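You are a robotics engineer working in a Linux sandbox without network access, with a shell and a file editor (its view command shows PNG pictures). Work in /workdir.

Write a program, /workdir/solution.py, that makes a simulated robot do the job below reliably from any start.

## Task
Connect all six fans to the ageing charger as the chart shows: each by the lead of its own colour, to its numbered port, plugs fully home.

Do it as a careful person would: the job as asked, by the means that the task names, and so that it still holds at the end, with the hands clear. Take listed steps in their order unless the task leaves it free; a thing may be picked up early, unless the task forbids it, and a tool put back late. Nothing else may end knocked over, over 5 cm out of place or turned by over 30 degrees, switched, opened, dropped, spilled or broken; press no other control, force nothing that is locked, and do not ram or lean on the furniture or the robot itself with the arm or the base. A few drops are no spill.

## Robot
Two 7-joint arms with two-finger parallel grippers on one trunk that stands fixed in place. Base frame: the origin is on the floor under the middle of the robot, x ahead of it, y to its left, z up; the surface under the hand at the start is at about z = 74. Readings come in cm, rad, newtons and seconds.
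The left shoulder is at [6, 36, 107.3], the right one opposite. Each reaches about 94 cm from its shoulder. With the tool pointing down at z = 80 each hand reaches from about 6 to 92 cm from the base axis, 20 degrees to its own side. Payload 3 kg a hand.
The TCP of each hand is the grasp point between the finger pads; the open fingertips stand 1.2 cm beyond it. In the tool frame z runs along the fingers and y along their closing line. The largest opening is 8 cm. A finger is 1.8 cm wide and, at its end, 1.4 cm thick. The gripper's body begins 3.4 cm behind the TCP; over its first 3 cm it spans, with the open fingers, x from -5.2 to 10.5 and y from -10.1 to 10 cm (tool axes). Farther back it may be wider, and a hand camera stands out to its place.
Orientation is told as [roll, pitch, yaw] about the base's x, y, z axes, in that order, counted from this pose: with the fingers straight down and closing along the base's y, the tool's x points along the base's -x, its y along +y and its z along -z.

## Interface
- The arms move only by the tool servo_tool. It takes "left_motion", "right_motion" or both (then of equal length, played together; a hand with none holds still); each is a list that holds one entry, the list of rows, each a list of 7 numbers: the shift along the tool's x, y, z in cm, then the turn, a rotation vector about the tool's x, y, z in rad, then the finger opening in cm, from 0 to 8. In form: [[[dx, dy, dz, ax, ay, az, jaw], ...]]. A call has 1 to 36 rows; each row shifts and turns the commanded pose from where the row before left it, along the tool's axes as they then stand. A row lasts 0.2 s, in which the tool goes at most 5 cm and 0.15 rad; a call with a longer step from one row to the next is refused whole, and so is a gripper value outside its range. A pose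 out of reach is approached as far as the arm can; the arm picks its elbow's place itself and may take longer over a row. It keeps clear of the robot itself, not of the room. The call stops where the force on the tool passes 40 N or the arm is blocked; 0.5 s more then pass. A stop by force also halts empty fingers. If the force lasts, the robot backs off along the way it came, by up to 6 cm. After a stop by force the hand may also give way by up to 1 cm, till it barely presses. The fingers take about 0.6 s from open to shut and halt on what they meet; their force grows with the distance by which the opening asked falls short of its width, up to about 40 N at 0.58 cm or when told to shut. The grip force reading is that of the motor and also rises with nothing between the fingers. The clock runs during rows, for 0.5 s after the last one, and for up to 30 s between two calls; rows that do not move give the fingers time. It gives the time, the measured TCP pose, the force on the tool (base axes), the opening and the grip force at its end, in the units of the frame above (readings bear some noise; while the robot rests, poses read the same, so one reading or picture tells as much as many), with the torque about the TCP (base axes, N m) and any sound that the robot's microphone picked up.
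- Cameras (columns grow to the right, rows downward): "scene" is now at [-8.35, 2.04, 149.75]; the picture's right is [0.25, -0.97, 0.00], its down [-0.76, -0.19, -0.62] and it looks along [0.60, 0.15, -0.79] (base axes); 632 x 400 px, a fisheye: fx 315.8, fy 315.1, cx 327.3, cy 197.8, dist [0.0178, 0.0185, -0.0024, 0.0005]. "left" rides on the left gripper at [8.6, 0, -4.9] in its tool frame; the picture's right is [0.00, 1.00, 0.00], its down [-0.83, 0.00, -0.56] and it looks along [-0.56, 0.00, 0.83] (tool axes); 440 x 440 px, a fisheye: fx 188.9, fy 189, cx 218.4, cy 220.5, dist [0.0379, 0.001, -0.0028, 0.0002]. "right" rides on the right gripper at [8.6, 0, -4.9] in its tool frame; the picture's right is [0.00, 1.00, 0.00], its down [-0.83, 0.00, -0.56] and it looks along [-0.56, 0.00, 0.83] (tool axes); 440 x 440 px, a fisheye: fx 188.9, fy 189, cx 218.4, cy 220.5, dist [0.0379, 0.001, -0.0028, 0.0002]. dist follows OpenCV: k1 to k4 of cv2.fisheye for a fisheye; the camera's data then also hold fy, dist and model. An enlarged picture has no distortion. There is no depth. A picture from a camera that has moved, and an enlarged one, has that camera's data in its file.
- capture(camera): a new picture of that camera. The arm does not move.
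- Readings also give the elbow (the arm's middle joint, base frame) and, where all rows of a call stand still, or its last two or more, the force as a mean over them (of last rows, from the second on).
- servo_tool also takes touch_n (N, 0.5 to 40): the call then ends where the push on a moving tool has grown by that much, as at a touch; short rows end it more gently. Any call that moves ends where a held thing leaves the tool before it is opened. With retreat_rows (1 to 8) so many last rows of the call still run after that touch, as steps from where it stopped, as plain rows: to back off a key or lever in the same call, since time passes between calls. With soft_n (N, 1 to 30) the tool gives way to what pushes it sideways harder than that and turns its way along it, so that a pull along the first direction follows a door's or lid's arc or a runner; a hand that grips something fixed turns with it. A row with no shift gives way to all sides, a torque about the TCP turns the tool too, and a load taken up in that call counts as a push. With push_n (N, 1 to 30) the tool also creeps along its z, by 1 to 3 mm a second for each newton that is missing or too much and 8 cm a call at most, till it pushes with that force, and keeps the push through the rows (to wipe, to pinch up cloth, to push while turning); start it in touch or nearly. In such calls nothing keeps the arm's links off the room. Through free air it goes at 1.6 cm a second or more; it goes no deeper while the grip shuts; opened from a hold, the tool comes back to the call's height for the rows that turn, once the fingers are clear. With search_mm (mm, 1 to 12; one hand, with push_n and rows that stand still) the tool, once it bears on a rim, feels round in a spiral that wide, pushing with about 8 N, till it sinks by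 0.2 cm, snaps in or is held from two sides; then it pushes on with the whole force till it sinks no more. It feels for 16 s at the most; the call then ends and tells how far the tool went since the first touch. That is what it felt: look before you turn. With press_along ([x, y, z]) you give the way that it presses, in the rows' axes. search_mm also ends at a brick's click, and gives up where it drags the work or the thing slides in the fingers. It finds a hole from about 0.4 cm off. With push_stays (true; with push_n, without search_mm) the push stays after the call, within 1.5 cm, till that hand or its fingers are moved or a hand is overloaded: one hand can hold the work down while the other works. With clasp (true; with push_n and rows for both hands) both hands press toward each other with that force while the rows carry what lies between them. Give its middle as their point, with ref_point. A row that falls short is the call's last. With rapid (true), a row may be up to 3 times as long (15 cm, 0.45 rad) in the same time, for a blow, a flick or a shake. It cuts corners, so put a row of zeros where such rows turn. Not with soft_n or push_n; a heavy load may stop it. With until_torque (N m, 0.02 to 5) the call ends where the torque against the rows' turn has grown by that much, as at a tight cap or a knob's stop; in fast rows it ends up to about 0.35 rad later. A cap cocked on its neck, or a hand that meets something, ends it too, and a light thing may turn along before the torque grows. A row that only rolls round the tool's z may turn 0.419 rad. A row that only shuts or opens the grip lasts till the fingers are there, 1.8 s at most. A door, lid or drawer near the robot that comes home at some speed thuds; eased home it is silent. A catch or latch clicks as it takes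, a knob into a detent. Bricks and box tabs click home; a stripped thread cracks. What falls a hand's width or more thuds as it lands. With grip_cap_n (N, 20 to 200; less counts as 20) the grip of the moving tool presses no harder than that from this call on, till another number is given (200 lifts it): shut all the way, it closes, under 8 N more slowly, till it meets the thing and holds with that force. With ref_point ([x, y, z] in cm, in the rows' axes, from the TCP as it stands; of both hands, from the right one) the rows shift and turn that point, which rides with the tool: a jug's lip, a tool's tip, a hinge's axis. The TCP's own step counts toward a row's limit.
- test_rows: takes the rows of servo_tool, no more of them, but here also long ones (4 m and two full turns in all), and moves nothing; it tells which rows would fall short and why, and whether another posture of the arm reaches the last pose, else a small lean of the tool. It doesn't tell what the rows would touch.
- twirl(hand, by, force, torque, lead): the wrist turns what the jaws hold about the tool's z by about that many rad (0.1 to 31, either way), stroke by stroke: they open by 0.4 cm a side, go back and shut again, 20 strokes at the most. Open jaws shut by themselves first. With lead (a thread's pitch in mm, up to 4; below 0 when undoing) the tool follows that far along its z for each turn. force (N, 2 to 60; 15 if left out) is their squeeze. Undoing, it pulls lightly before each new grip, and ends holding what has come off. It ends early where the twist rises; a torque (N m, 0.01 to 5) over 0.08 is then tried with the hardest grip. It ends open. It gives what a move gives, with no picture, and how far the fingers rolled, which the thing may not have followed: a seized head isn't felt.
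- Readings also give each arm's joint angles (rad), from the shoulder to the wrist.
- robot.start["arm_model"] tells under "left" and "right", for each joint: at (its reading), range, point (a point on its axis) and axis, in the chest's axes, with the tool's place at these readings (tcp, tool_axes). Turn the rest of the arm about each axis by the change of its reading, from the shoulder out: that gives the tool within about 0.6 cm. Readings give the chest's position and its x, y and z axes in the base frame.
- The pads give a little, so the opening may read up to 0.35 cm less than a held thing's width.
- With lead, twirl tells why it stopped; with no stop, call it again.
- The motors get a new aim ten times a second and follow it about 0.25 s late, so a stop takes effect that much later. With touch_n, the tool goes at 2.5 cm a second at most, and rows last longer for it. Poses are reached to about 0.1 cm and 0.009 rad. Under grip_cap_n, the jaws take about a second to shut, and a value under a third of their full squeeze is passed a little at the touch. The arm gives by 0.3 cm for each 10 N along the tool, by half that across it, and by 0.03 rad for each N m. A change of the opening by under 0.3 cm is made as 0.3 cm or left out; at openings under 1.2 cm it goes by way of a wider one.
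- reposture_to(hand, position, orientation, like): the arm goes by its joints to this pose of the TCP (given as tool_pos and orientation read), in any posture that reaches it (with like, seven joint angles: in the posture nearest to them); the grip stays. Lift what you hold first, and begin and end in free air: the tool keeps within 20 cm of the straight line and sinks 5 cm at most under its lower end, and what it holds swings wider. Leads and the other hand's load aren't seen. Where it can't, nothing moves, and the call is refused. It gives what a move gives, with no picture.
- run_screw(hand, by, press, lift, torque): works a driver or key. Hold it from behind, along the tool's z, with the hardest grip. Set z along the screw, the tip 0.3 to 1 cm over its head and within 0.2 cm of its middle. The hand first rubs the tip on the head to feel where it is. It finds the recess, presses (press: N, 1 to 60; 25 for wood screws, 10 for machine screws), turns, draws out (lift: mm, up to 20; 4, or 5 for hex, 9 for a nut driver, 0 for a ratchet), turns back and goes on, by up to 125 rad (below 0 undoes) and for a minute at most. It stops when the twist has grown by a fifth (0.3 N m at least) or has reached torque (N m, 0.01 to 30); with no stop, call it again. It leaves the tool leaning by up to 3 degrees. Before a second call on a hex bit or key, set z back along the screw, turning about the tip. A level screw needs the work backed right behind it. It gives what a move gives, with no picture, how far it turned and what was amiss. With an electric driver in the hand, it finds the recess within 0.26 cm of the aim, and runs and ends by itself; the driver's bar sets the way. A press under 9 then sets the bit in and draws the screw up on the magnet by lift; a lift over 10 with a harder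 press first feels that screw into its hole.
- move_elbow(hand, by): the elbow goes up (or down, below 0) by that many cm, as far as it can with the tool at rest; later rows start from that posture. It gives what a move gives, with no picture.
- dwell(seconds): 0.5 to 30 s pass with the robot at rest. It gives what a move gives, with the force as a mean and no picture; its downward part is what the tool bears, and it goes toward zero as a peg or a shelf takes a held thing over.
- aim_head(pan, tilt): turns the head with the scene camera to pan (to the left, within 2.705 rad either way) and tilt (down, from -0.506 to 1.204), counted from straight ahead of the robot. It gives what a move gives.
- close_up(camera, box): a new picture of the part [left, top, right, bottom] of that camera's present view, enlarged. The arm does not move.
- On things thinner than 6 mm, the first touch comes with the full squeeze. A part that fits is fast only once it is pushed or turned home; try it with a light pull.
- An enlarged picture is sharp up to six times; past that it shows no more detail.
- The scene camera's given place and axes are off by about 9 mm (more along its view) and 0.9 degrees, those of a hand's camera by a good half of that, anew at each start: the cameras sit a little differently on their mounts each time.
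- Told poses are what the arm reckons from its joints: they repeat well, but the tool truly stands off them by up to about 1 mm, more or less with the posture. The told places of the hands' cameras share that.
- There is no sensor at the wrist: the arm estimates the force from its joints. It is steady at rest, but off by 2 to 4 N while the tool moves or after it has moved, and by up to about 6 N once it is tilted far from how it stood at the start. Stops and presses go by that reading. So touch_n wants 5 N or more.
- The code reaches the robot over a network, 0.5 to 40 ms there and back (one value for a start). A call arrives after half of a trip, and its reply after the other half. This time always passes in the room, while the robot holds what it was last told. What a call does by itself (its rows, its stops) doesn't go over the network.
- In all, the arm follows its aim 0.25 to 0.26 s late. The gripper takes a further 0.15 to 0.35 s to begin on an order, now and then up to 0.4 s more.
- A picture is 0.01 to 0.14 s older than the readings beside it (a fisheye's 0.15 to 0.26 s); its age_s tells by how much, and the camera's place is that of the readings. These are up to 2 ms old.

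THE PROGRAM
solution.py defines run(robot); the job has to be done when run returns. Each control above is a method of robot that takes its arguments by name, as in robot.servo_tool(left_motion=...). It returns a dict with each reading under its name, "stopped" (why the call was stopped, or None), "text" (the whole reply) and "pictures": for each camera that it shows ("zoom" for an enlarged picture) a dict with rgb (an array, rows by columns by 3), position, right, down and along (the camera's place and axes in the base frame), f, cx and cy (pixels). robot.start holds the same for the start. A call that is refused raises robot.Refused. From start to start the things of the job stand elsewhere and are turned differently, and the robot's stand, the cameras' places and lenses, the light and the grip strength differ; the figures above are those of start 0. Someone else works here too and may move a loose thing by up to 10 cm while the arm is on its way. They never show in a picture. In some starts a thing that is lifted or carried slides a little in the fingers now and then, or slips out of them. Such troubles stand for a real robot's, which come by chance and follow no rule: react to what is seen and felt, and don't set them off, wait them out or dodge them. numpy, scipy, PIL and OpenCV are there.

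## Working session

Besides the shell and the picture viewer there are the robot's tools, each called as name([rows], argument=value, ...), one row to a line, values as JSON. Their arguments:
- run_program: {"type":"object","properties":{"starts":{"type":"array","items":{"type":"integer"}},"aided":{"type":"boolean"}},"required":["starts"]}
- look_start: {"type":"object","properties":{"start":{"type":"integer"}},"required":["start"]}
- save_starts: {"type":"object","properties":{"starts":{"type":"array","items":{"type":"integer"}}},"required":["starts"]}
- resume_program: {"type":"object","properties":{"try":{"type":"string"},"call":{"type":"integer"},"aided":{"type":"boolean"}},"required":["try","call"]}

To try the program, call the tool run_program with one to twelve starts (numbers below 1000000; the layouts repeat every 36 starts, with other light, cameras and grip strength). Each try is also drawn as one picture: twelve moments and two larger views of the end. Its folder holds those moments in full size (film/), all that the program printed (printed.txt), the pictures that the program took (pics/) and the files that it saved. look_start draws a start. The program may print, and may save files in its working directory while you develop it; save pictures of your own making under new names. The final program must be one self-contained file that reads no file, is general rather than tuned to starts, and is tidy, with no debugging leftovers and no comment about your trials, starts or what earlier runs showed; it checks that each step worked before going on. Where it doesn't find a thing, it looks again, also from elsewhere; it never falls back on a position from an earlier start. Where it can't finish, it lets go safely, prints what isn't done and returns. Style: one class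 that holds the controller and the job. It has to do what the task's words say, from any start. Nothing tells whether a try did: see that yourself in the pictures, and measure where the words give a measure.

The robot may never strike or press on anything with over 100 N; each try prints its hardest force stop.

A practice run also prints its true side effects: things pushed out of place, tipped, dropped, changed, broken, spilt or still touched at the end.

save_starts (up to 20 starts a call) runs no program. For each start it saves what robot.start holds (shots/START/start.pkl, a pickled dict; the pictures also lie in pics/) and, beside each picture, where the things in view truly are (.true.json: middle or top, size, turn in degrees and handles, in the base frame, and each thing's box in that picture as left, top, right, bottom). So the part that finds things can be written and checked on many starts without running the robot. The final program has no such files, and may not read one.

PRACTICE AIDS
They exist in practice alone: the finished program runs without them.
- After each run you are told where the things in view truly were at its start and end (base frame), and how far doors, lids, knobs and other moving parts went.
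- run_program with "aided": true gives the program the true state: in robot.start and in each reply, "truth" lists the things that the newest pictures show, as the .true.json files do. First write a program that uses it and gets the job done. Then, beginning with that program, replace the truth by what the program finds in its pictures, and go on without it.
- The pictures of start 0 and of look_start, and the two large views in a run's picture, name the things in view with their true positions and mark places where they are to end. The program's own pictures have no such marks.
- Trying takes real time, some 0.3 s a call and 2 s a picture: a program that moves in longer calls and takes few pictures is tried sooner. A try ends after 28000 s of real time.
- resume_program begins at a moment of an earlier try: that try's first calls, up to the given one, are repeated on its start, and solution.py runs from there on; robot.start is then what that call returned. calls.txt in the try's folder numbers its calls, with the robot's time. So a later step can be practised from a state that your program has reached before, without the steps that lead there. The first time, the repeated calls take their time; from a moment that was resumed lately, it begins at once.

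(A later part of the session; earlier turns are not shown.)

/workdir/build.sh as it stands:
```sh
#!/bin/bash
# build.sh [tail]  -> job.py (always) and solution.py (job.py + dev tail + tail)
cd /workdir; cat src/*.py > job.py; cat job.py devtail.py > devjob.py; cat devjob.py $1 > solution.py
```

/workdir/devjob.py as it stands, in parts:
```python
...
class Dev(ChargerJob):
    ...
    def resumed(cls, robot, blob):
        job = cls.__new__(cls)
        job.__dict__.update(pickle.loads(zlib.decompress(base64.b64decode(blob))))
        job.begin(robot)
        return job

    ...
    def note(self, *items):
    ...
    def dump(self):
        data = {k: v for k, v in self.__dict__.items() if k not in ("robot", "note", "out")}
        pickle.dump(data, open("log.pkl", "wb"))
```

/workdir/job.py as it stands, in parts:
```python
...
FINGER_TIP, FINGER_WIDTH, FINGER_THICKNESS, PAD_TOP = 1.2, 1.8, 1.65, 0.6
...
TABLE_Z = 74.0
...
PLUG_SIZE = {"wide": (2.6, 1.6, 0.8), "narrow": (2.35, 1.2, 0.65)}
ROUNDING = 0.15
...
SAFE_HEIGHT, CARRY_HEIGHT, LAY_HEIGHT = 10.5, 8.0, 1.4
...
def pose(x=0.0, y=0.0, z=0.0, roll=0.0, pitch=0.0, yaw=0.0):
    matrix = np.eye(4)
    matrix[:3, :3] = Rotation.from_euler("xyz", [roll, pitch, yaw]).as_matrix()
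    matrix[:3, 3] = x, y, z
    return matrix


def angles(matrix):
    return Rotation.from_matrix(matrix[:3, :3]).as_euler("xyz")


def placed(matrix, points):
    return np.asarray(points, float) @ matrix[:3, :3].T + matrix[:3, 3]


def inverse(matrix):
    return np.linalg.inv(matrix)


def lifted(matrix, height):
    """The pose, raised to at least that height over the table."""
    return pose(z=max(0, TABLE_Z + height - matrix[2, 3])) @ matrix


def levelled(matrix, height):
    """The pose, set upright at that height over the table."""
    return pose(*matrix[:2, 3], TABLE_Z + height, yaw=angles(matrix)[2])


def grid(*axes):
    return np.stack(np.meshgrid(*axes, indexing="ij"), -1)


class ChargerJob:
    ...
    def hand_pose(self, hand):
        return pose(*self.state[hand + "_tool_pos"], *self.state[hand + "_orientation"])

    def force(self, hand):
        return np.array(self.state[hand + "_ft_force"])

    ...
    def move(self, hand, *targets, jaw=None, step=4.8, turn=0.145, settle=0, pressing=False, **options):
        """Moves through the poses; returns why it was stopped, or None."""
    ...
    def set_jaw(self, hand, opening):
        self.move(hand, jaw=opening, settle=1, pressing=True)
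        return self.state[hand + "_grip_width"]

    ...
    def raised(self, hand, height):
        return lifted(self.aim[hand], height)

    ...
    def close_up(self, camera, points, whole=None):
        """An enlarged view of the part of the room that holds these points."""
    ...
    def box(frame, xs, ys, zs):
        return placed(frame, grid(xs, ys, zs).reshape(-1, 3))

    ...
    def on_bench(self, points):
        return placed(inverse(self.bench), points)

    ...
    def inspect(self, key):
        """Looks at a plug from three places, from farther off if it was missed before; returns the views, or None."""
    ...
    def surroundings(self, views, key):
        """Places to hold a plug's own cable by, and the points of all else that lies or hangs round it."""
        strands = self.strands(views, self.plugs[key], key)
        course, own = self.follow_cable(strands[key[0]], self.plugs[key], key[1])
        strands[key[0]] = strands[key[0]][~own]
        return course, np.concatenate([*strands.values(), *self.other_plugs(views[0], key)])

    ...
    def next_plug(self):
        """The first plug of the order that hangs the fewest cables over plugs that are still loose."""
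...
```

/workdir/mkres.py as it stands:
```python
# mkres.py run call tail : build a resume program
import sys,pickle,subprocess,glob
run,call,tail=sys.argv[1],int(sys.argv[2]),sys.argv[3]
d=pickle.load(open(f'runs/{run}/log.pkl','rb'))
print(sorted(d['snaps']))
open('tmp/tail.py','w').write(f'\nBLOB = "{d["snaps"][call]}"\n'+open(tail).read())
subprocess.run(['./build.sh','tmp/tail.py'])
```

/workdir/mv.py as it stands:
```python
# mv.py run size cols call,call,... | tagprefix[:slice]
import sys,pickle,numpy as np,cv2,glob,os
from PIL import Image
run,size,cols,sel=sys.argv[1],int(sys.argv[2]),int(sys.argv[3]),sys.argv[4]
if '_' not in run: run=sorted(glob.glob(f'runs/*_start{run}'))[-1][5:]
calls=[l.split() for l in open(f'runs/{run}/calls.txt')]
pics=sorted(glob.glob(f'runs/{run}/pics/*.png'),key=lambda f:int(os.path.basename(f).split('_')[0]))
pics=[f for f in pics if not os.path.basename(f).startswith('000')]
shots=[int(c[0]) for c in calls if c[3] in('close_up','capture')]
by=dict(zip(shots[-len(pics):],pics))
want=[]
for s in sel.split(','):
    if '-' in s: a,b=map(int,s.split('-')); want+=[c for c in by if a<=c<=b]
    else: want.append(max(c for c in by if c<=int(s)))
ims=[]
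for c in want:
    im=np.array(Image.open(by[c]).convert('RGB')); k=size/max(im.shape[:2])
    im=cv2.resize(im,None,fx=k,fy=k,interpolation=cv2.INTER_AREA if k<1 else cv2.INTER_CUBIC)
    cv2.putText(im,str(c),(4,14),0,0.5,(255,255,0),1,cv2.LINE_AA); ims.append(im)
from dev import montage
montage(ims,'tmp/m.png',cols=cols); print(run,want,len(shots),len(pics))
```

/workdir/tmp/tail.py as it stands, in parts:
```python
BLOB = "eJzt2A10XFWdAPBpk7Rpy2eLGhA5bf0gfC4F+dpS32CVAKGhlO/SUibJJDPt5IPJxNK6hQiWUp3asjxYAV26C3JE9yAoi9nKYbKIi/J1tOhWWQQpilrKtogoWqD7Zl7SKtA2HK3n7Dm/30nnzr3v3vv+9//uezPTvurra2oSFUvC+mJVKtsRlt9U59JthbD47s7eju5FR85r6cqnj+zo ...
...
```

```bash
cd /workdir && cat > t11.py <<'EOF'


def pin(self, hand, key, place, side, slide, push):
    plug = self.plugs[key]
    level = levelled(place, FINGER_TIP + 0.45) @ pose(y=-side * 0.9)
    over = pose(z=place[2, 3] - TABLE_Z + 0.6) @ level
    self.move(hand, lifted(over, SAFE_HEIGHT), pose(z=3) @ over, pose(z=1) @ over, over, jaw=0, settle=2)
    self.move(hand, pose(z=-0.5) @ level, step=0.2, touch_n=6, settle=1, pressing=True)
    self.note("touch", self.hand_pose(hand)[2, 3] - TABLE_Z - FINGER_TIP, self.force(hand), self.state[hand + "_grip_width"])
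    self.close_up(hand, self.box(plug, [-5, 3], [-3, 3], [0]))
    for part in range(4):
        self.aim[hand] = self.hand_pose(hand)
        self.move(hand, pose(*level[:3, 1] * side * slide / 4) @ self.aim[hand], step=0.1, push_n=push, settle=1, pressing=True)
        self.note("rolled", (inverse(level) @ self.hand_pose(hand))[:3, 3], self.force(hand))
        self.close_up(hand, self.box(plug, [-5, 3], [-3, 3], [0]))
    self.aim[hand] = self.hand_pose(hand)
    self.move(hand, pose(z=1.5) @ self.aim[hand], self.raised(hand, SAFE_HEIGHT), step=2.5)


def run(robot):
    job = Dev.resumed(robot, BLOB)
    job.posture = {"left": [0.269, -0.077, 0.087, 2.147, 0.007, 1.07, 0.353], "right": [0.045, -0.096, 0.054, 2.204, 0.005, 1.035, 0.098]}
    key = job.next_plug()
    try:
        for how in ((1, 1.6, 7), (1, 1.6, 7), (1, 1.6, 7), None):
            job.note("=====", key)
            views = job.inspect(key)
            if views is None or how is None:
                break
            course, others = job.surroundings(views, key)
            job.note("course", [job.on_bench(c[:3, 3]) for c in course])
            pin(job, job.active, key, course[0], *how)
    finally:
        job.dump()
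EOF
python3 mkres.py 045_start370 657 tmp/../t11.py
```

```text
[29, 44, 68, 95, 122, 150, 177, 214, 238, 265, 292, 320, 347, 378, 415, 443, 482, 518, 560, 604, 615, 657, 678, 699, 720, 741, 762, 783, 804, 825]
```

resume_program(try="runs/045_start370", call=657)

```text
start 370: the program ran to its end; ended at 961 s after 68 calls; force stops 0; side effects: none; picture: runs/054_start370/film.png
truly, at the start (base frame, cm): blue charge lead middle [45.5, 21.7, 74.2]; blue wide plug middle [57.1, 13.9, 74.4], turned -116.0 degrees; blue narrow plug middle [58.8, 17.5, 74.4], turned -116.0 degrees; yellow charge lead middle [43.0, 8.3, 74.2]; yellow wide plug middle [56.7, 5.8, 74.4], turned -92.0 degrees; yellow narrow plug middle [56.8, 9.7, 74.4], turned -92.0 degrees; green charge lead middle [44.1, -1.9, 74.3]; green wide plug middle [58.2, -2.3, 74.4], turned -86.0 degrees; green narrow plug middle [57.3, 1.4, 74.4], turned -74.0 degrees; purple charge lead middle [45.0, -8.0, 74.2]; purple wide plug middle [58.2, -9.9, 74.4], turned -93.0 degrees; purple narrow plug middle [57.9, -13.7, 74.4], turned -101.0 degrees; white charge lead middle [44.2, -27.0, 74.2]; white wide plug middle [55.1, -18.4, 74.4], turned -60.0 degrees; white narrow plug middle [57.1, -21.8, 74.4], turned -60.0 degrees; pink charge lead middle [45.5, -41.6, 74.2]
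truly, at the end (base frame, cm): blue charge lead middle [49.5, 8.8, 76.1]; blue wide plug middle [61.7, -3.4, 78.0], turned -94.0 degrees; blue narrow plug middle [61.9, 20.5, 79.0], turned -90.0 degrees; yellow charge lead middle [49.6, 1.8, 75.8]; yellow wide plug middle [61.7, -9.6, 77.9], turned -87.0 degrees; yellow narrow plug middle [61.9, 13.5, 79.0], turned -90.0 degrees; green charge lead middle [50.1, -1.5, 75.7]; green wide plug middle [61.7, -0.5, 78.0], turned -90.0 degrees; green narrow plug middle [61.9, 6.5, 79.0], turned -90.0 degrees; purple charge lead middle [50.1, -14.0, 75.9]; purple wide plug middle [61.8, -15.5, 78.0], turned -90.0 degrees; purple narrow plug middle [61.7, -22.6, 79.0], turned -90.0 degrees; white charge lead middle [49.6, -18.3, 75.9]; white wide plug middle [61.8, -6.5, 78.0], turned -90.0 degrees; pink charge lead middle [46.0, -20.7, 76.1]; pink wide plug middle [61.7, -12.5, 78.0], turned -90.0 degrees
```

```bash
cd /workdir && cat runs/054_start370/notes.txt | cut -c1-220; grep -n close_up runs/054_start370/calls.txt | tail -32 | awk '{print $1}' | tr '\n' ' '
```

```text
880 #657 ===== ('pink', 'narrow') 139.0 132.9
889 #665 inspect ('pink', 'narrow') right 0.938 [-25.114  -8.668   0.782] [-1.471  0.134  1.202]
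889 #665 course [array([-26.41 , -11.683,   1.314]), array([-26.78 , -13.014,   1.43 ]), array([-26.532, -14.161,   1.517]), array([-25.704, -14.972,   1.152]), array([-24.553, -15.46 ,   0.775])]
896 #667 stopped stopped in row 13  touch 6
896 #667 touch 0.38 [ 1.6 -1.1  1.7] 0.0
898 #669 rolled [ 0.065  0.193 -0.14 ] [ 5.4 -4.5  9.1]
899 #671 rolled [ 0.105  0.568 -0.12 ] [ 7.1 -4.6  7.7]
900 #673 rolled [ 0.109  1.016 -0.13 ] [ 4.6 -3.9  8.4]
902 #675 rolled [ 0.091  1.463 -0.13 ] [ 5.8 -3.1  5.7]
903 #677 ===== ('pink', 'narrow') 139.01 139.29
913 #685 inspect ('pink', 'narrow') right 0.986 [-25.976  -7.992   0.767] [1.456 0.158 1.131]
913 #685 course [array([-27.404, -10.871,   1.24 ]), array([-27.845, -12.147,   1.461]), array([-27.665, -13.311,   1.516]), array([-26.904, -14.191,   1.143]), array([-25.79 , -14.827,   0.744])]
920 #687 stopped stopped in row 12  touch 6
920 #687 touch 0.34 [ 1.  -0.3  1.7] 0.0
921 #689 rolled [ 0.055  0.172 -0.12 ] [ 5.4 -4.7  6.9]
923 #691 rolled [ 0.102  0.616 -0.11 ] [ 6.  -3.4  6.1]
924 #693 rolled [ 0.091  1.041 -0.14 ] [ 6.4 -2.7  5.6]
926 #695 rolled [ 0.095  1.439 -0.11 ] [ 5.5 -2.1  7.1]
927 #697 ===== ('pink', 'narrow') 139.01 139.3
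936 #705 inspect ('pink', 'narrow') right 0.986 [-26.577  -7.414   0.796] [1.518 0.149 1.064]
936 #705 course [array([-28.178, -10.152,   1.255]), array([-28.696, -11.456,   1.486]), array([-28.575, -12.642,   1.557]), array([-27.856, -13.526,   1.143]), array([-26.8  , -14.176,   0.755])]
944 #707 stopped stopped in row 12  touch 6
944 #707 touch 0.35 [ 0.  -0.4  2.7] 0.0
946 #709 rolled [-0.046  0.255 -0.13 ] [ 4.2 -3.   8.1]
947 #711 rolled [ 0.016  0.589 -0.13 ] [ 6.1 -4.5  7.5]
949 #713 rolled [-0.018  0.981 -0.13 ] [ 7.  -3.3  6.7]
950 #715 rolled [-0.017  1.395 -0.15 ] [ 6.7 -4.4  6.7]
952 #717 ===== ('pink', 'narrow') 139.01 139.21
961 #725 inspect ('pink', 'narrow') right 0.977 [-27.167  -6.852   0.789] [-1.535  0.141  0.995]
657:657 659:659 661:661 663:663 665:665 668:668 670:670 672:672 674:674 676:676 679:679 681:681 683:683 685:685 688:688 690:690 692:692 694:694 696:696 699:699 701:701 703:703 705:705 708:708 710:710 712:712 714:714 716:716 719:719 721:721 723:723 725:725 
```

```bash
cd /workdir && python3 mv.py 054_start370 380 4 659-685
```

```text
054_start370 [659, 661, 663, 665, 668, 670, 672, 674, 676, 679, 681, 683, 685] 207 32
```

View /workdir/tmp/m.png

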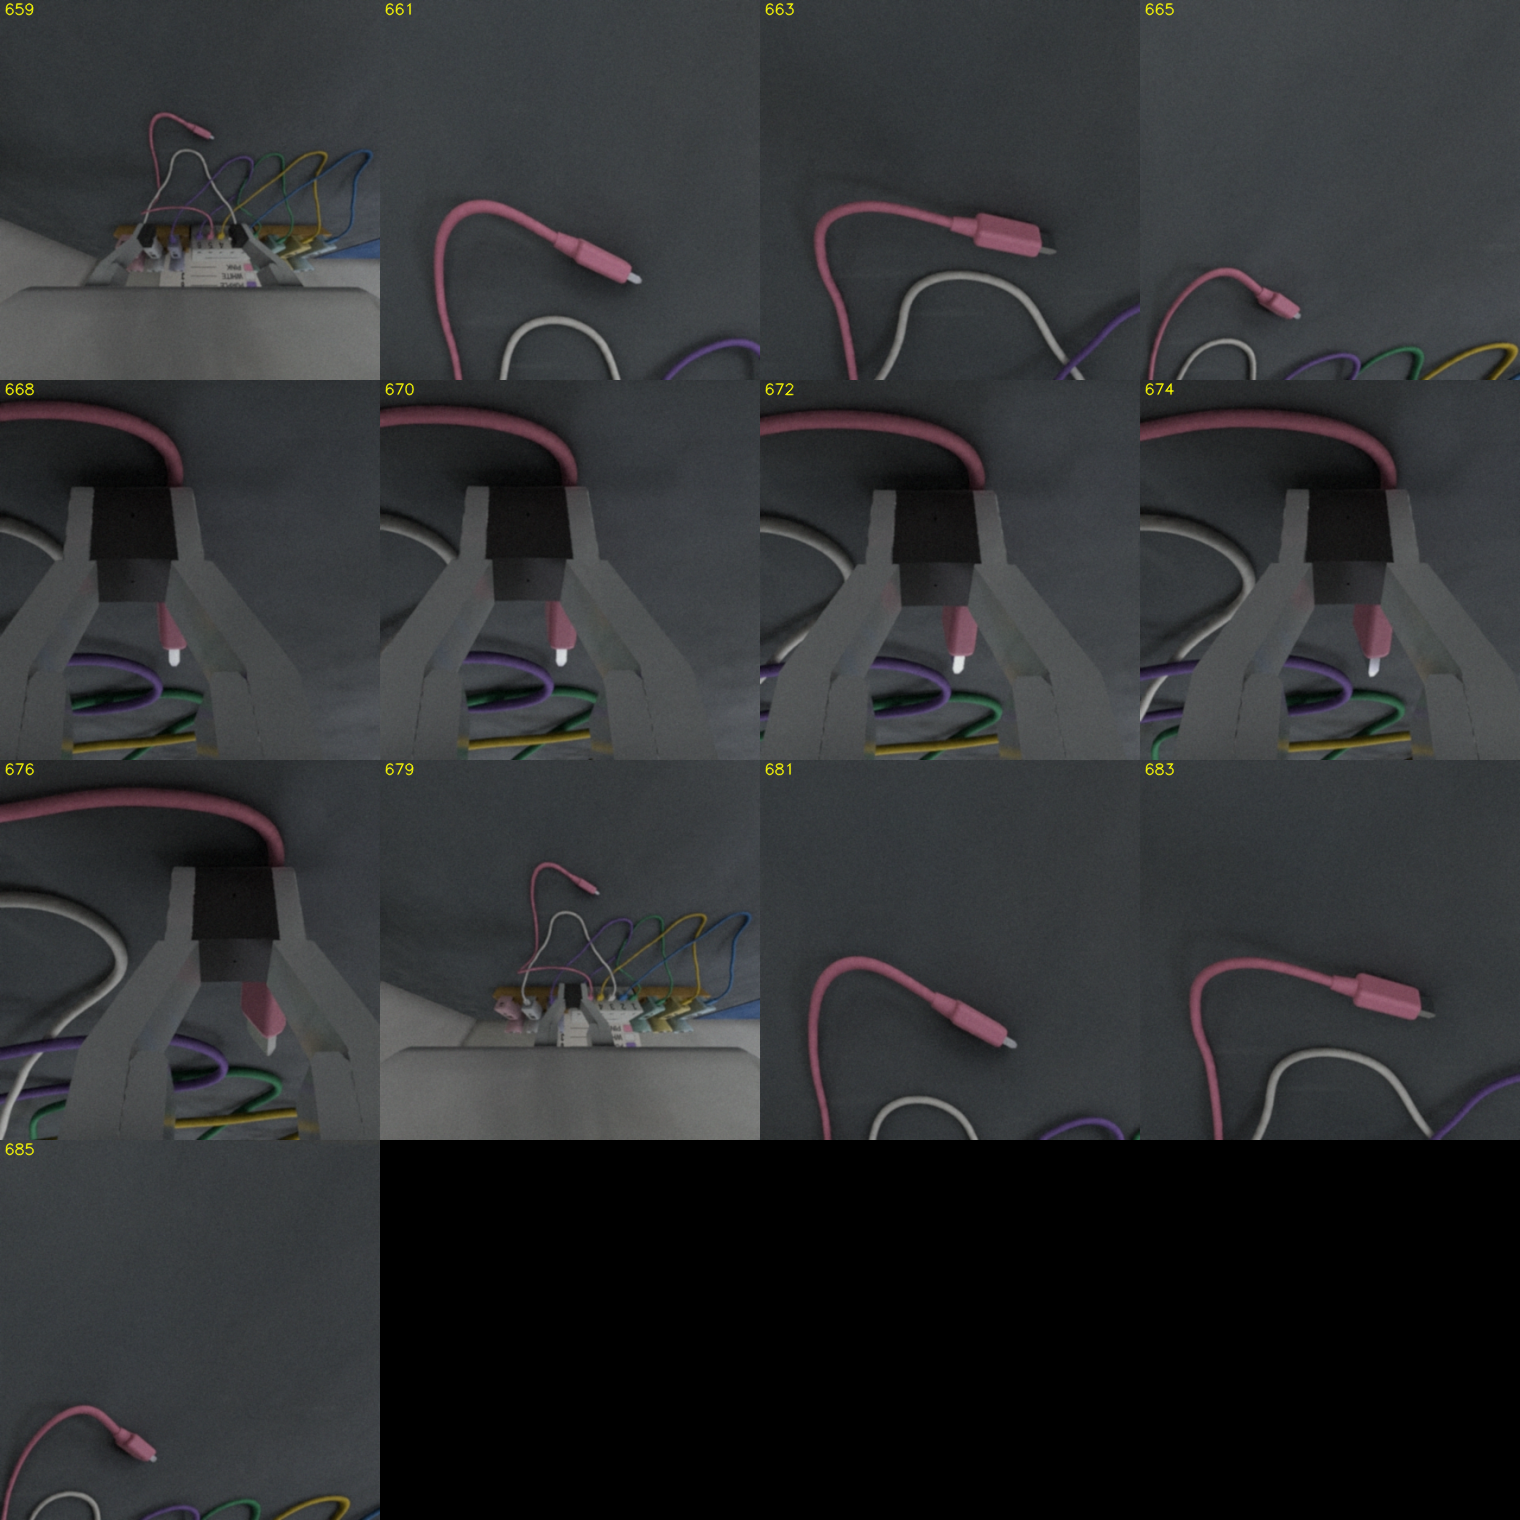

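```bash
cd /workdir && cat > t12.py <<'EOF'


def scoop(self, hand, key, side, reach, play, lean, push):
    plug, (length, width, height) = self.plugs[key], PLUG_SIZE[key[1]]
    level = levelled(plug @ pose(x=-0.5), 0)
    corners = placed(inverse(level) @ plug, grid([-0.5], np.array([-1, 1]) * (width / 2 - ROUNDING), np.array([-1, 1]) * (height / 2 - ROUNDING)).reshape(-1, 3))
    corner = corners[(corners[:, 2] - 0.5 * side * corners[:, 1]).argmax()] + [0, 0, ROUNDING]
    self.note("corner", corner)
    touch = level @ pose(0, *corner[1:], roll=-side * lean) @ pose(0, -side * (reach + (width + play) / 2), FINGER_TIP)
    touch = level @ pose(0, *corner[1:], roll=-side * lean) @ pose(0, -side * (reach + (width + play) / 2), FINGER_TIP)
    over = pose(z=0.4) @ touch
    self.set_jaw(hand, 3)
    self.move(hand, lifted(over, SAFE_HEIGHT), pose(z=3) @ over, pose(z=1) @ over, over, jaw=width + play, settle=3)
    lag = pose(*(over - self.hand_pose(hand))[:3, 3])
    self.move(hand, pose(z=-1.0) @ lag @ over, step=0.2, touch_n=6, settle=1, pressing=True)
    self.note("touch", (inverse(touch) @ self.hand_pose(hand))[:3, 3], self.force(hand), self.state[hand + "_grip_width"])
    self.close_up(hand, self.box(plug, [-3, 2], [-2.5, 2.5], [0]))
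    for part in range(4):
        self.aim[hand] = self.hand_pose(hand)
        self.move(hand, pose(*level[:3, 1] * 0.33 * side * width) @ self.aim[hand], step=0.1, push_n=push, settle=1, pressing=True)
        self.note("rolled", (inverse(level) @ self.hand_pose(hand) @ pose(0, side * (width + play) / 2, -FINGER_TIP))[:3, 3], self.force(hand), self.state[hand + "_grip_width"])
        self.close_up(hand, self.box(plug, [-3, 2], [-2.5, 2.5], [0]))
    self.aim[hand] = self.hand_pose(hand)
    self.move(hand, pose(z=0.1) @ self.aim[hand], settle=1, pressing=True)
    self.note("shut", self.set_jaw(hand, 0))
    self.close_up(hand, self.box(plug, [-3, 2], [-2.5, 2.5], [0]))
    self.set_jaw(hand, 3)
    self.move(hand, pose(z=1.5) @ self.aim[hand], self.raised(hand, SAFE_HEIGHT), step=2.5)


def run(robot):
    job = Dev.resumed(robot, BLOB)
    job.posture = {"left": [0.269, -0.077, 0.087, 2.147, 0.007, 1.07, 0.353], "right": [0.045, -0.096, 0.054, 2.204, 0.005, 1.035, 0.098]}
    key = job.next_plug()
    try:
        for how in HOW + (None,):
            job.note("=====", key)
            if job.inspect(key) is None or how is None or abs(angles(job.plugs[key])[0]) < 0.3:
                break
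            job.note("how", how)
            scoop(job, job.active, key, *how)
    finally:
        job.dump()


HOW = ((1, 0.3, 0.03, 0.1, 12), (-1, 0.2, 0.03, 0.1, 12), (1, 0.1, 0.03, 0.1, 12))
EOF
python3 - <<'EOF'
import numpy as np
from scipy.spatial.transform import Rotation as R
print(R.from_euler('xyz',[0.2,0,0]).apply([0,1,0]))
EOF
python3 mkres.py 045_start379 450 t12.py >/dev/null
```

```text
[0.         0.98006658 0.19866933]
```

resume_program(try="runs/045_start379", call=450)

```text
start 379: the program ran to its end; ended at 630 s after 33 calls; force stops 0; side effects: none; picture: runs/055_start379/film.png
truly, at the start (base frame, cm): blue charge lead middle [45.2, 13.5, 74.2]; blue wide plug middle [58.3, 8.8, 74.4], turned -101.0 degrees; blue narrow plug middle [59.1, 12.8, 74.4], turned -101.0 degrees; yellow charge lead middle [53.4, 13.4, 74.3]; yellow wide plug middle [67.0, 14.2, 74.4], turned -79.0 degrees; yellow narrow plug middle [66.2, 18.2, 74.4], turned -79.0 degrees; green charge lead middle [57.5, -0.3, 74.3]; green wide plug middle [69.7, 6.3, 74.4], turned -54.0 degrees; green narrow plug middle [67.3, 9.5, 74.4], turned -54.0 degrees; purple charge lead middle [52.4, -3.1, 74.3]; purple wide plug middle [66.2, -5.0, 74.4], turned -106.0 degrees; purple narrow plug middle [65.1, -9.0, 74.4], turned -105.0 degrees; white charge lead middle [48.2, -15.9, 74.3]; white wide plug middle [62.1, -13.0, 74.4], turned -88.0 degrees; white narrow plug middle [61.8, -16.9, 74.4], turned -90.0 degrees; pink charge lead middle [47.8, -19.5, 74.3]
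truly, at the end (base frame, cm): blue charge lead middle [59.5, 12.9, 76.1]; blue wide plug middle [71.7, 1.6, 77.9], turned -94.0 degrees; yellow charge lead middle [59.1, 13.9, 74.9]; yellow wide plug middle [68.9, 14.0, 74.4], turned -42.0 degrees; yellow narrow plug middle [71.9, 18.5, 79.0], turned -90.0 degrees; green charge lead middle [54.5, 10.3, 75.1]; green wide plug middle [63.6, 21.9, 74.8], turned -40.0 degrees; green narrow plug middle [63.7, 13.6, 74.9], turned -32.0 degrees; purple charge lead middle [59.6, -9.9, 75.7]; purple wide plug middle [71.7, -10.5, 78.0], turned -90.0 degrees; purple narrow plug middle [71.9, -17.5, 79.0], turned -90.0 degrees; white charge lead middle [59.9, -15.3, 76.0]; white wide plug middle [71.8, -1.5, 78.0], turned -90.0 degrees; white narrow plug middle [71.9, -24.6, 79.0], turned -89.0 degrees; pink charge lead middle [60.0, -30.8, 75.5]; pink wide plug middle [67.1, -43.3, 74.8], turned -132.0 degrees
```

```bash
cd /workdir && cat runs/055_start379/notes.txt | cut -c1-220; python3 mv.py 055_start379 380 4 452-483
```

```text
594 #450 ===== ('pink', 'wide') 139.5 133.41
602 #458 inspect ('pink', 'wide') right 1.0 [ -6.453 -40.928   0.8  ] [ 1.535 -0.003 -0.384]
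602 #458 how (1, 0.3, 0.03, 0.1, 12)
602 #458 corner [-0.002 -0.227  1.611]
609 #461 stopped stopped in row 5 ( touch 6
609 #461 touch [-0.007  0.025  0.077] [-0.8  0.1  2.2] 1.6
610 #463 rolled [ 0.027 -0.181  1.723] [-7.4 -1.3 12.6] 1.52
612 #465 rolled [0.087 0.569 1.785] [-1.5  0.1 10.8] 1.6
614 #467 rolled [0.072 0.944 0.941] [-0.4 -1.4  3. ] 1.6
616 #469 rolled [0.123 1.462 0.862] [-2.4 -1.9 11.4] 1.56
618 #472 shut 0.0
621 #475 ===== ('pink', 'wide') 139.5 130.59
630 #483 inspect ('pink', 'wide') right 1.0 [ -5.891 -40.312   0.77 ] [ 0.012  0.283 -0.74 ]
055_start379 [452, 454, 456, 458, 462, 464, 466, 468, 470, 473, 477, 479, 481, 483] 135 15
```

View /workdir/tmp/m.png

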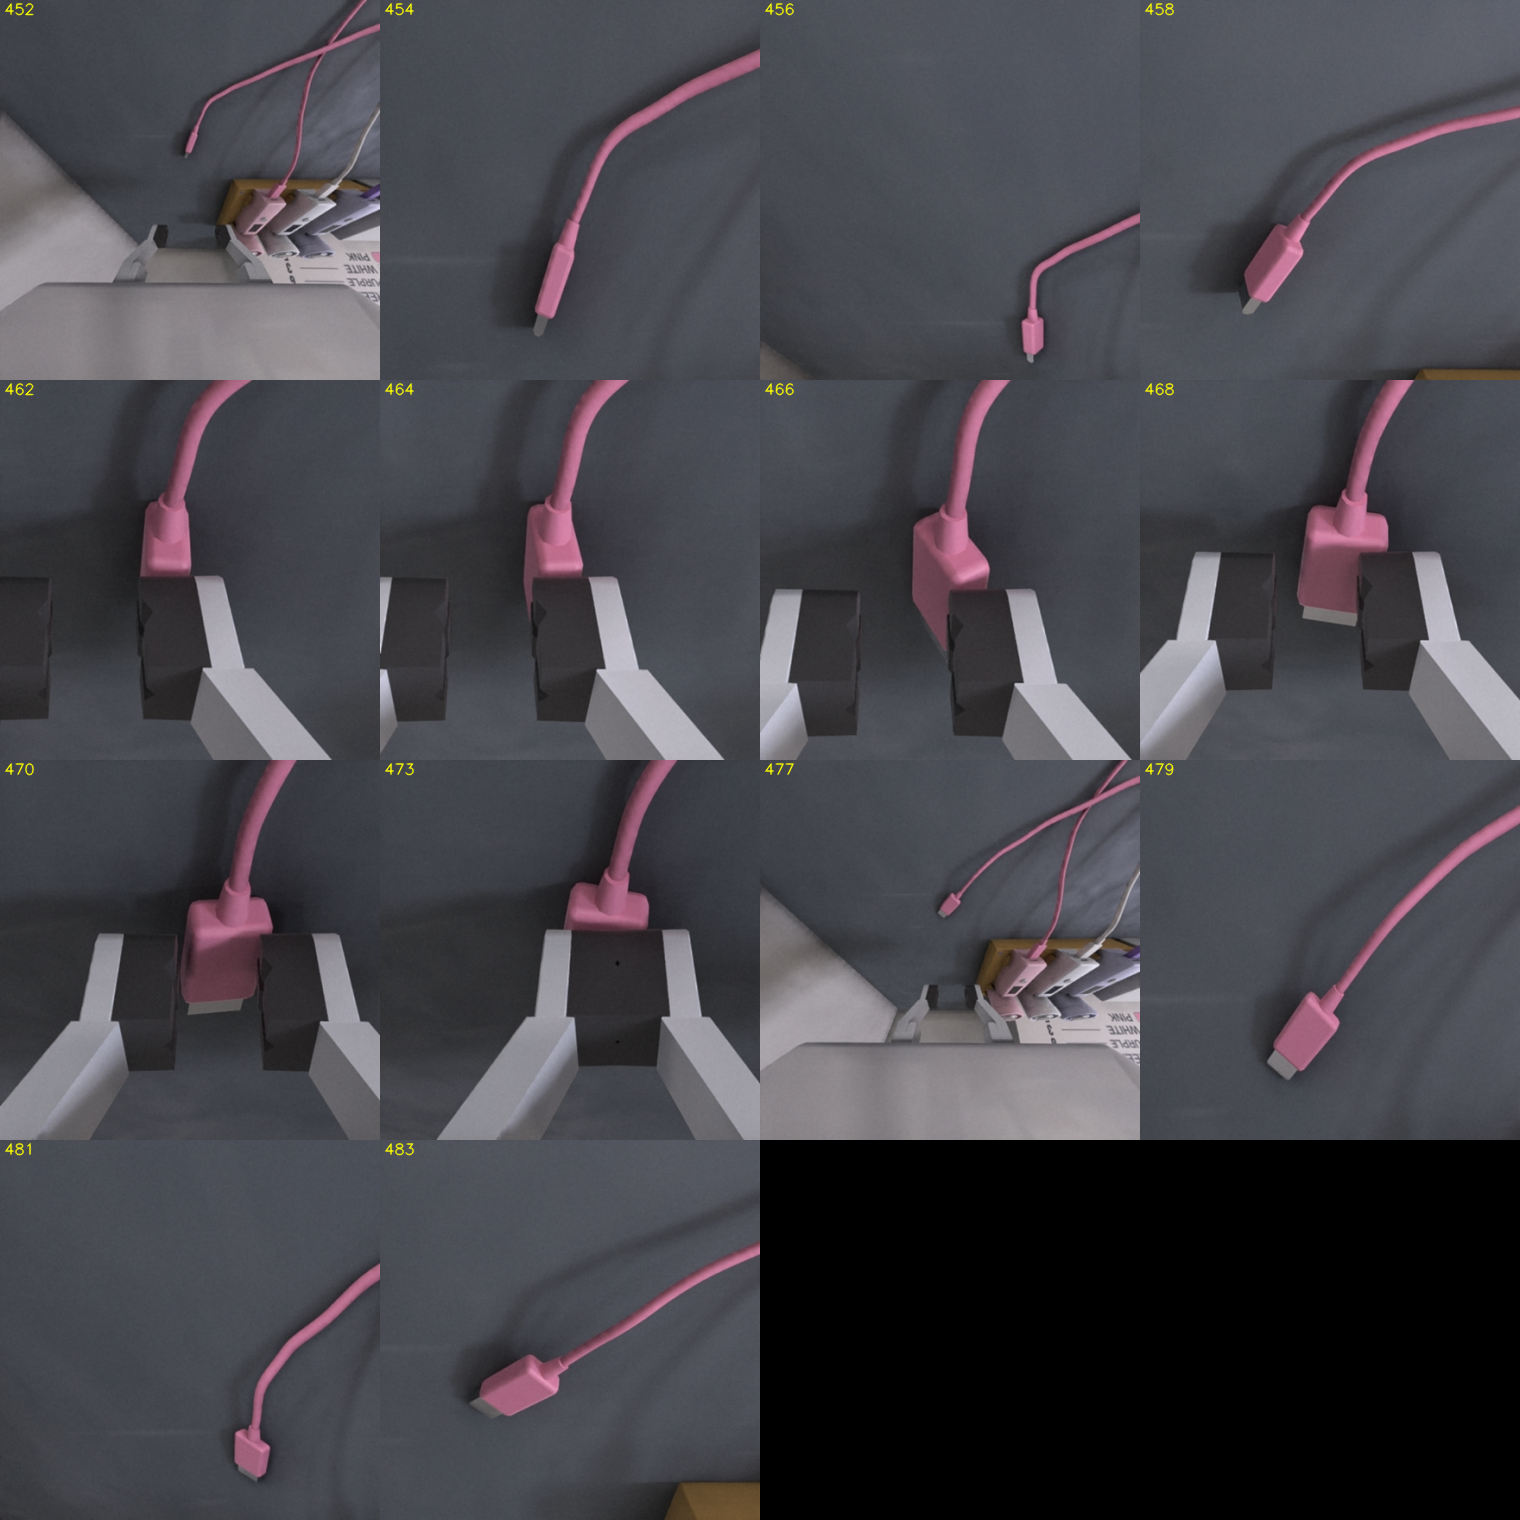

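```bash
cd /workdir && sed -i 's/for part in range(4):/for part in range(7):/; s/^HOW = .*/HOW = ((-1, 0.2, 0.05, 0.15, 10), (1, 0.2, 0.05, 0.15, 10), (1, 0.1, 0.03, 0.1, 12))/' t12.py && python3 mkres.py 045_start379 450 t12.py >/dev/null
```

```text
(no output)
```

resume_program(try="runs/045_start379", call=450)

```text
start 379: the program ran to its end; ended at 703 s after 102 calls; force stops 0; side effects: none; picture: runs/056_start379/film.png
truly, at the start (base frame, cm): blue charge lead middle [45.2, 13.5, 74.2]; blue wide plug middle [58.3, 8.8, 74.4], turned -101.0 degrees; blue narrow plug middle [59.1, 12.8, 74.4], turned -101.0 degrees; yellow charge lead middle [53.4, 13.4, 74.3]; yellow wide plug middle [67.0, 14.2, 74.4], turned -79.0 degrees; yellow narrow plug middle [66.2, 18.2, 74.4], turned -79.0 degrees; green charge lead middle [57.5, -0.3, 74.3]; green wide plug middle [69.7, 6.3, 74.4], turned -54.0 degrees; green narrow plug middle [67.3, 9.5, 74.4], turned -54.0 degrees; purple charge lead middle [52.4, -3.1, 74.3]; purple wide plug middle [66.2, -5.0, 74.4], turned -106.0 degrees; purple narrow plug middle [65.1, -9.0, 74.4], turned -105.0 degrees; white charge lead middle [48.2, -15.9, 74.3]; white wide plug middle [62.1, -13.0, 74.4], turned -88.0 degrees; white narrow plug middle [61.8, -16.9, 74.4], turned -90.0 degrees; pink charge lead middle [47.8, -19.5, 74.3]
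truly, at the end (base frame, cm): blue charge lead middle [59.5, 12.9, 76.1]; blue wide plug middle [71.7, 1.6, 77.9], turned -94.0 degrees; yellow charge lead middle [59.1, 13.9, 74.9]; yellow wide plug middle [68.9, 14.0, 74.4], turned -42.0 degrees; yellow narrow plug middle [71.9, 18.5, 79.0], turned -90.0 degrees; green charge lead middle [54.5, 10.3, 75.1]; green wide plug middle [63.6, 21.9, 74.8], turned -40.0 degrees; green narrow plug middle [63.7, 13.6, 74.9], turned -32.0 degrees; purple charge lead middle [59.6, -9.9, 75.7]; purple wide plug middle [71.7, -10.5, 78.0], turned -90.0 degrees; purple narrow plug middle [71.9, -17.5, 79.0], turned -90.0 degrees; white charge lead middle [59.6, -14.3, 76.1]; white wide plug middle [71.8, -1.5, 78.0], turned -90.0 degrees; white narrow plug middle [71.9, -24.6, 79.0], turned -89.0 degrees; pink charge lead middle [59.9, -29.0, 75.6]; pink wide plug middle [66.1, -41.3, 74.8], turned 166.0 degrees
```

```bash
cd /workdir && python3 mkres.py 045_start370 657 t12.py >/dev/null
```

```text
(no output)
```

resume_program(try="runs/045_start370", call=657)

```text
start 370: the program ran to its end; ended at 953 s after 70 calls; force stops 0; side effects: none; picture: runs/057_start370/film.png
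truly, at the start (base frame, cm): blue charge lead middle [45.5, 21.7, 74.2]; blue wide plug middle [57.1, 13.9, 74.4], turned -116.0 degrees; blue narrow plug middle [58.8, 17.5, 74.4], turned -116.0 degrees; yellow charge lead middle [43.0, 8.3, 74.2]; yellow wide plug middle [56.7, 5.8, 74.4], turned -92.0 degrees; yellow narrow plug middle [56.8, 9.7, 74.4], turned -92.0 degrees; green charge lead middle [44.1, -1.9, 74.3]; green wide plug middle [58.2, -2.3, 74.4], turned -86.0 degrees; green narrow plug middle [57.3, 1.4, 74.4], turned -74.0 degrees; purple charge lead middle [45.0, -8.0, 74.2]; purple wide plug middle [58.2, -9.9, 74.4], turned -93.0 degrees; purple narrow plug middle [57.9, -13.7, 74.4], turned -101.0 degrees; white charge lead middle [44.2, -27.0, 74.2]; white wide plug middle [55.1, -18.4, 74.4], turned -60.0 degrees; white narrow plug middle [57.1, -21.8, 74.4], turned -60.0 degrees; pink charge lead middle [45.5, -41.6, 74.2]
truly, at the end (base frame, cm): blue charge lead middle [49.5, 8.8, 76.1]; blue wide plug middle [61.7, -3.4, 78.0], turned -94.0 degrees; blue narrow plug middle [61.9, 20.5, 79.0], turned -90.0 degrees; yellow charge lead middle [49.6, 1.8, 75.8]; yellow wide plug middle [61.7, -9.6, 77.9], turned -87.0 degrees; yellow narrow plug middle [61.9, 13.5, 79.0], turned -90.0 degrees; green charge lead middle [50.1, -1.5, 75.7]; green wide plug middle [61.7, -0.5, 78.0], turned -90.0 degrees; green narrow plug middle [61.9, 6.5, 79.0], turned -90.0 degrees; purple charge lead middle [50.1, -14.0, 75.8]; purple wide plug middle [61.8, -15.5, 78.0], turned -90.0 degrees; purple narrow plug middle [61.7, -22.6, 79.0], turned -90.0 degrees; white charge lead middle [49.5, -18.3, 75.9]; white wide plug middle [61.8, -6.5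, 78.0], turned -90.0 degrees; white narrow plug middle [61.9, -29.4, 79.0], turned -90.0 degrees; pink charge lead middle [49.6, -21.4, 75.8]
```

```bash
cd /workdir && cat runs/056_start379/notes.txt runs/057_start370/notes.txt | cut -c1-220
```

```text
594 #450 ===== ('pink', 'wide') 139.5 133.41
602 #458 inspect ('pink', 'wide') right 1.0 [ -6.47  -40.922   0.806] [ 1.535  0.003 -0.383]
602 #458 how (-1, 0.2, 0.05, 0.15, 10)
602 #458 corner [0.002 0.273 1.602]
608 #461 stopped stopped in row 5 ( touch 6
608 #461 touch [ 0.047 -0.091  0.113] [-1.   0.   1.6] 1.6
610 #463 rolled [0.048 0.053 1.703] [-3.3  2.1 11.8] 1.56
612 #465 rolled [ 0.157 -0.562  1.703] [-2.7  2.  10.1] 1.6
614 #467 rolled [ 0.161 -1.328  1.295] [-1.8 -3.5  6.3] 1.64
616 #469 rolled [ 0.088 -1.364  0.233] [-0.6  2.3  7.1] 1.56
618 #471 rolled [ 0.109 -1.462  0.212] [-0.2  9.4 11.2] 1.44
620 #473 rolled [ 0.123 -2.06   0.242] [ 2.1 10.1 10.7] 1.44
621 #475 rolled [ 0.155 -2.587  0.222] [ 1.   9.5 11.2] 1.44
623 #478 shut 0.8
626 #481 ===== ('pink', 'wide') 139.5 131.41
635 #489 inspect ('pink', 'wide') right 1.0 [ -8.381 -42.318   0.817] [ 1.541  0.003 -0.576]
635 #489 how (1, 0.2, 0.05, 0.15, 10)
635 #489 corner [ 0.002 -0.23   1.629]
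641 #492 stopped stopped in row 4 ( touch 6
641 #492 touch [0.003 0.026 0.096] [-0.6 -0.2  1. ] 1.68
643 #494 rolled [0.053 0.028 1.72 ] [-3.2  0.2  9.9] 1.64
644 #496 rolled [0.111 0.731 1.66 ] [1.1 0.7 8.7] 1.68
646 #498 rolled [0.094 1.236 1.361] [1.5 0.8 7.3] 1.72
648 #500 rolled [-0.039  1.341  0.25 ] [-8.  -1.1 11.8] 1.6
650 #502 rolled [0.053 1.623 0.239] [-9.4 -6.4 12.4] 1.52
652 #504 rolled [0.109 2.013 0.218] [-10.1  -9.2  12.7] 1.48
654 #506 rolled [0.165 2.648 0.219] [-9.  -7.5 12.2] 1.52
656 #509 shut 0.8
659 #512 ===== ('pink', 'wide') 139.49 130.71
668 #520 inspect ('pink', 'wide') right 1.0 [ -7.671 -40.258   0.828] [ 1.542  0.007 -0.565]
668 #520 how (1, 0.1, 0.03, 0.1, 12)
668 #520 corner [ 0.005 -0.231  1.642]
673 #523 stopped stopped in row 5 ( touch 6
673 #523 touch [0.056 0.027 0.046] [-1.1  0.3  1.5] 1.6
675 #525 rolled [0.126 0.176 1.707] [-3.  -1.3 11.8] 1.52
677 #527 rolled [0.131 1.108 1.56 ] [1.  1.7 9.2] 1.64
679 #529 rolled [0.026 1.166 0.136] [-1.5 -1.   5.1] 1.56
681 #531 rolled [0.032 1.23  0.156] [-10.2  -6.9  13.1] 1.4
683 #533 rolled [0.086 1.725 0.146] [-11.6  -7.1  12.9] 1.4
685 #535 rolled [0.161 2.21  0.167] [-11.5 -10.8  14.1] 1.36
687 #537 rolled [0.222 2.676 0.157] [-11.6 -11.8  14.7] 1.36
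689 #540 shut 0.8
694 #544 fell short right [-0.256  0.698 -0.535] [-0.002  0.     0.006] [-0.1 -0.4 -0.3]
694 #544 ===== ('pink', 'wide') 139.49 130.62
702 #552 inspect ('pink', 'wide') right 1.0 [ -6.913 -38.297   0.798] [ 1.539  0.008 -0.501]
880 #657 ===== ('pink', 'narrow') 139.0 132.9
889 #665 inspect ('pink', 'narrow') right 0.948 [-25.12   -8.685   0.8  ] [-1.476  0.153  1.195]
889 #665 how (-1, 0.2, 0.05, 0.15, 10)
889 #665 corner [0.071 0.132 1.488]
896 #668 stopped stopped in row 5 ( touch 6
896 #668 touch [ 0.002 -0.039 -0.194] [-0.7 -0.5  1.8] 1.3
897 #670 rolled [-0.017 -0.067  1.271] [-3.  -1.5 11.3] 1.22
899 #672 rolled [ 0.031 -0.568  1.282] [ 1.2 -0.4  8.4] 1.32
900 #674 rolled [ 0.005 -0.754  0.53 ] [ 1.  -0.1  0.8] 1.3
902 #676 rolled [ 0.045 -0.958  0.231] [-3.6  1.  10.6] 1.18
903 #678 rolled [ 0.064 -1.189  0.208] [-11.3   4.2  12.2] 1.01
905 #680 rolled [ 0.068 -1.663  0.219] [-10.2   3.   11. ] 1.03
906 #682 rolled [ 0.095 -2.139  0.24 ] [-8.3  3.2 10.4] 1.08
908 #685 shut 0.67
911 #688 ===== ('pink', 'narrow') 138.98 138.41
921 #696 inspect ('pink', 'narrow') right 0.869 [-23.264  -8.278   0.711] [-1.468  0.086  1.169]
921 #696 how (1, 0.2, 0.05, 0.15, 10)
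921 #696 corner [ 0.037 -0.22   1.334]
928 #699 stopped stopped in row 5 ( touch 6
928 #699 touch [ 0.008  0.001 -0.014] [ 0.3 -1.1  0.9] 1.25
930 #701 rolled [ 0.027 -0.201  1.311] [ 0.5 -3.6 11.8] 1.2
931 #703 rolled [0.054 0.253 1.371] [ 1.6 -1.8 11.4] 1.2
933 #705 rolled [0.065 0.861 1.222] [-3.1  0.   8.6] 1.32
934 #707 rolled [-0.04   1.03   0.701] [ 1.1 -1.   8.5] 1.22
936 #709 rolled [0.028 1.607 0.532] [-2.4  1.   6.2] 1.34
937 #711 rolled [-0.004  1.59   0.232] [ 5.3 -6.2 12.7] 1.15
939 #713 rolled [0.028 1.85  0.211] [ 8.4 -6.3 12.7] 1.03
941 #716 shut 0.67
944 #719 ===== ('pink', 'narrow') 138.98 138.69
953 #727 inspect ('pink', 'narrow') right 1.0 [-24.006  -7.467   0.428] [-0.032  0.034  1.354]
```

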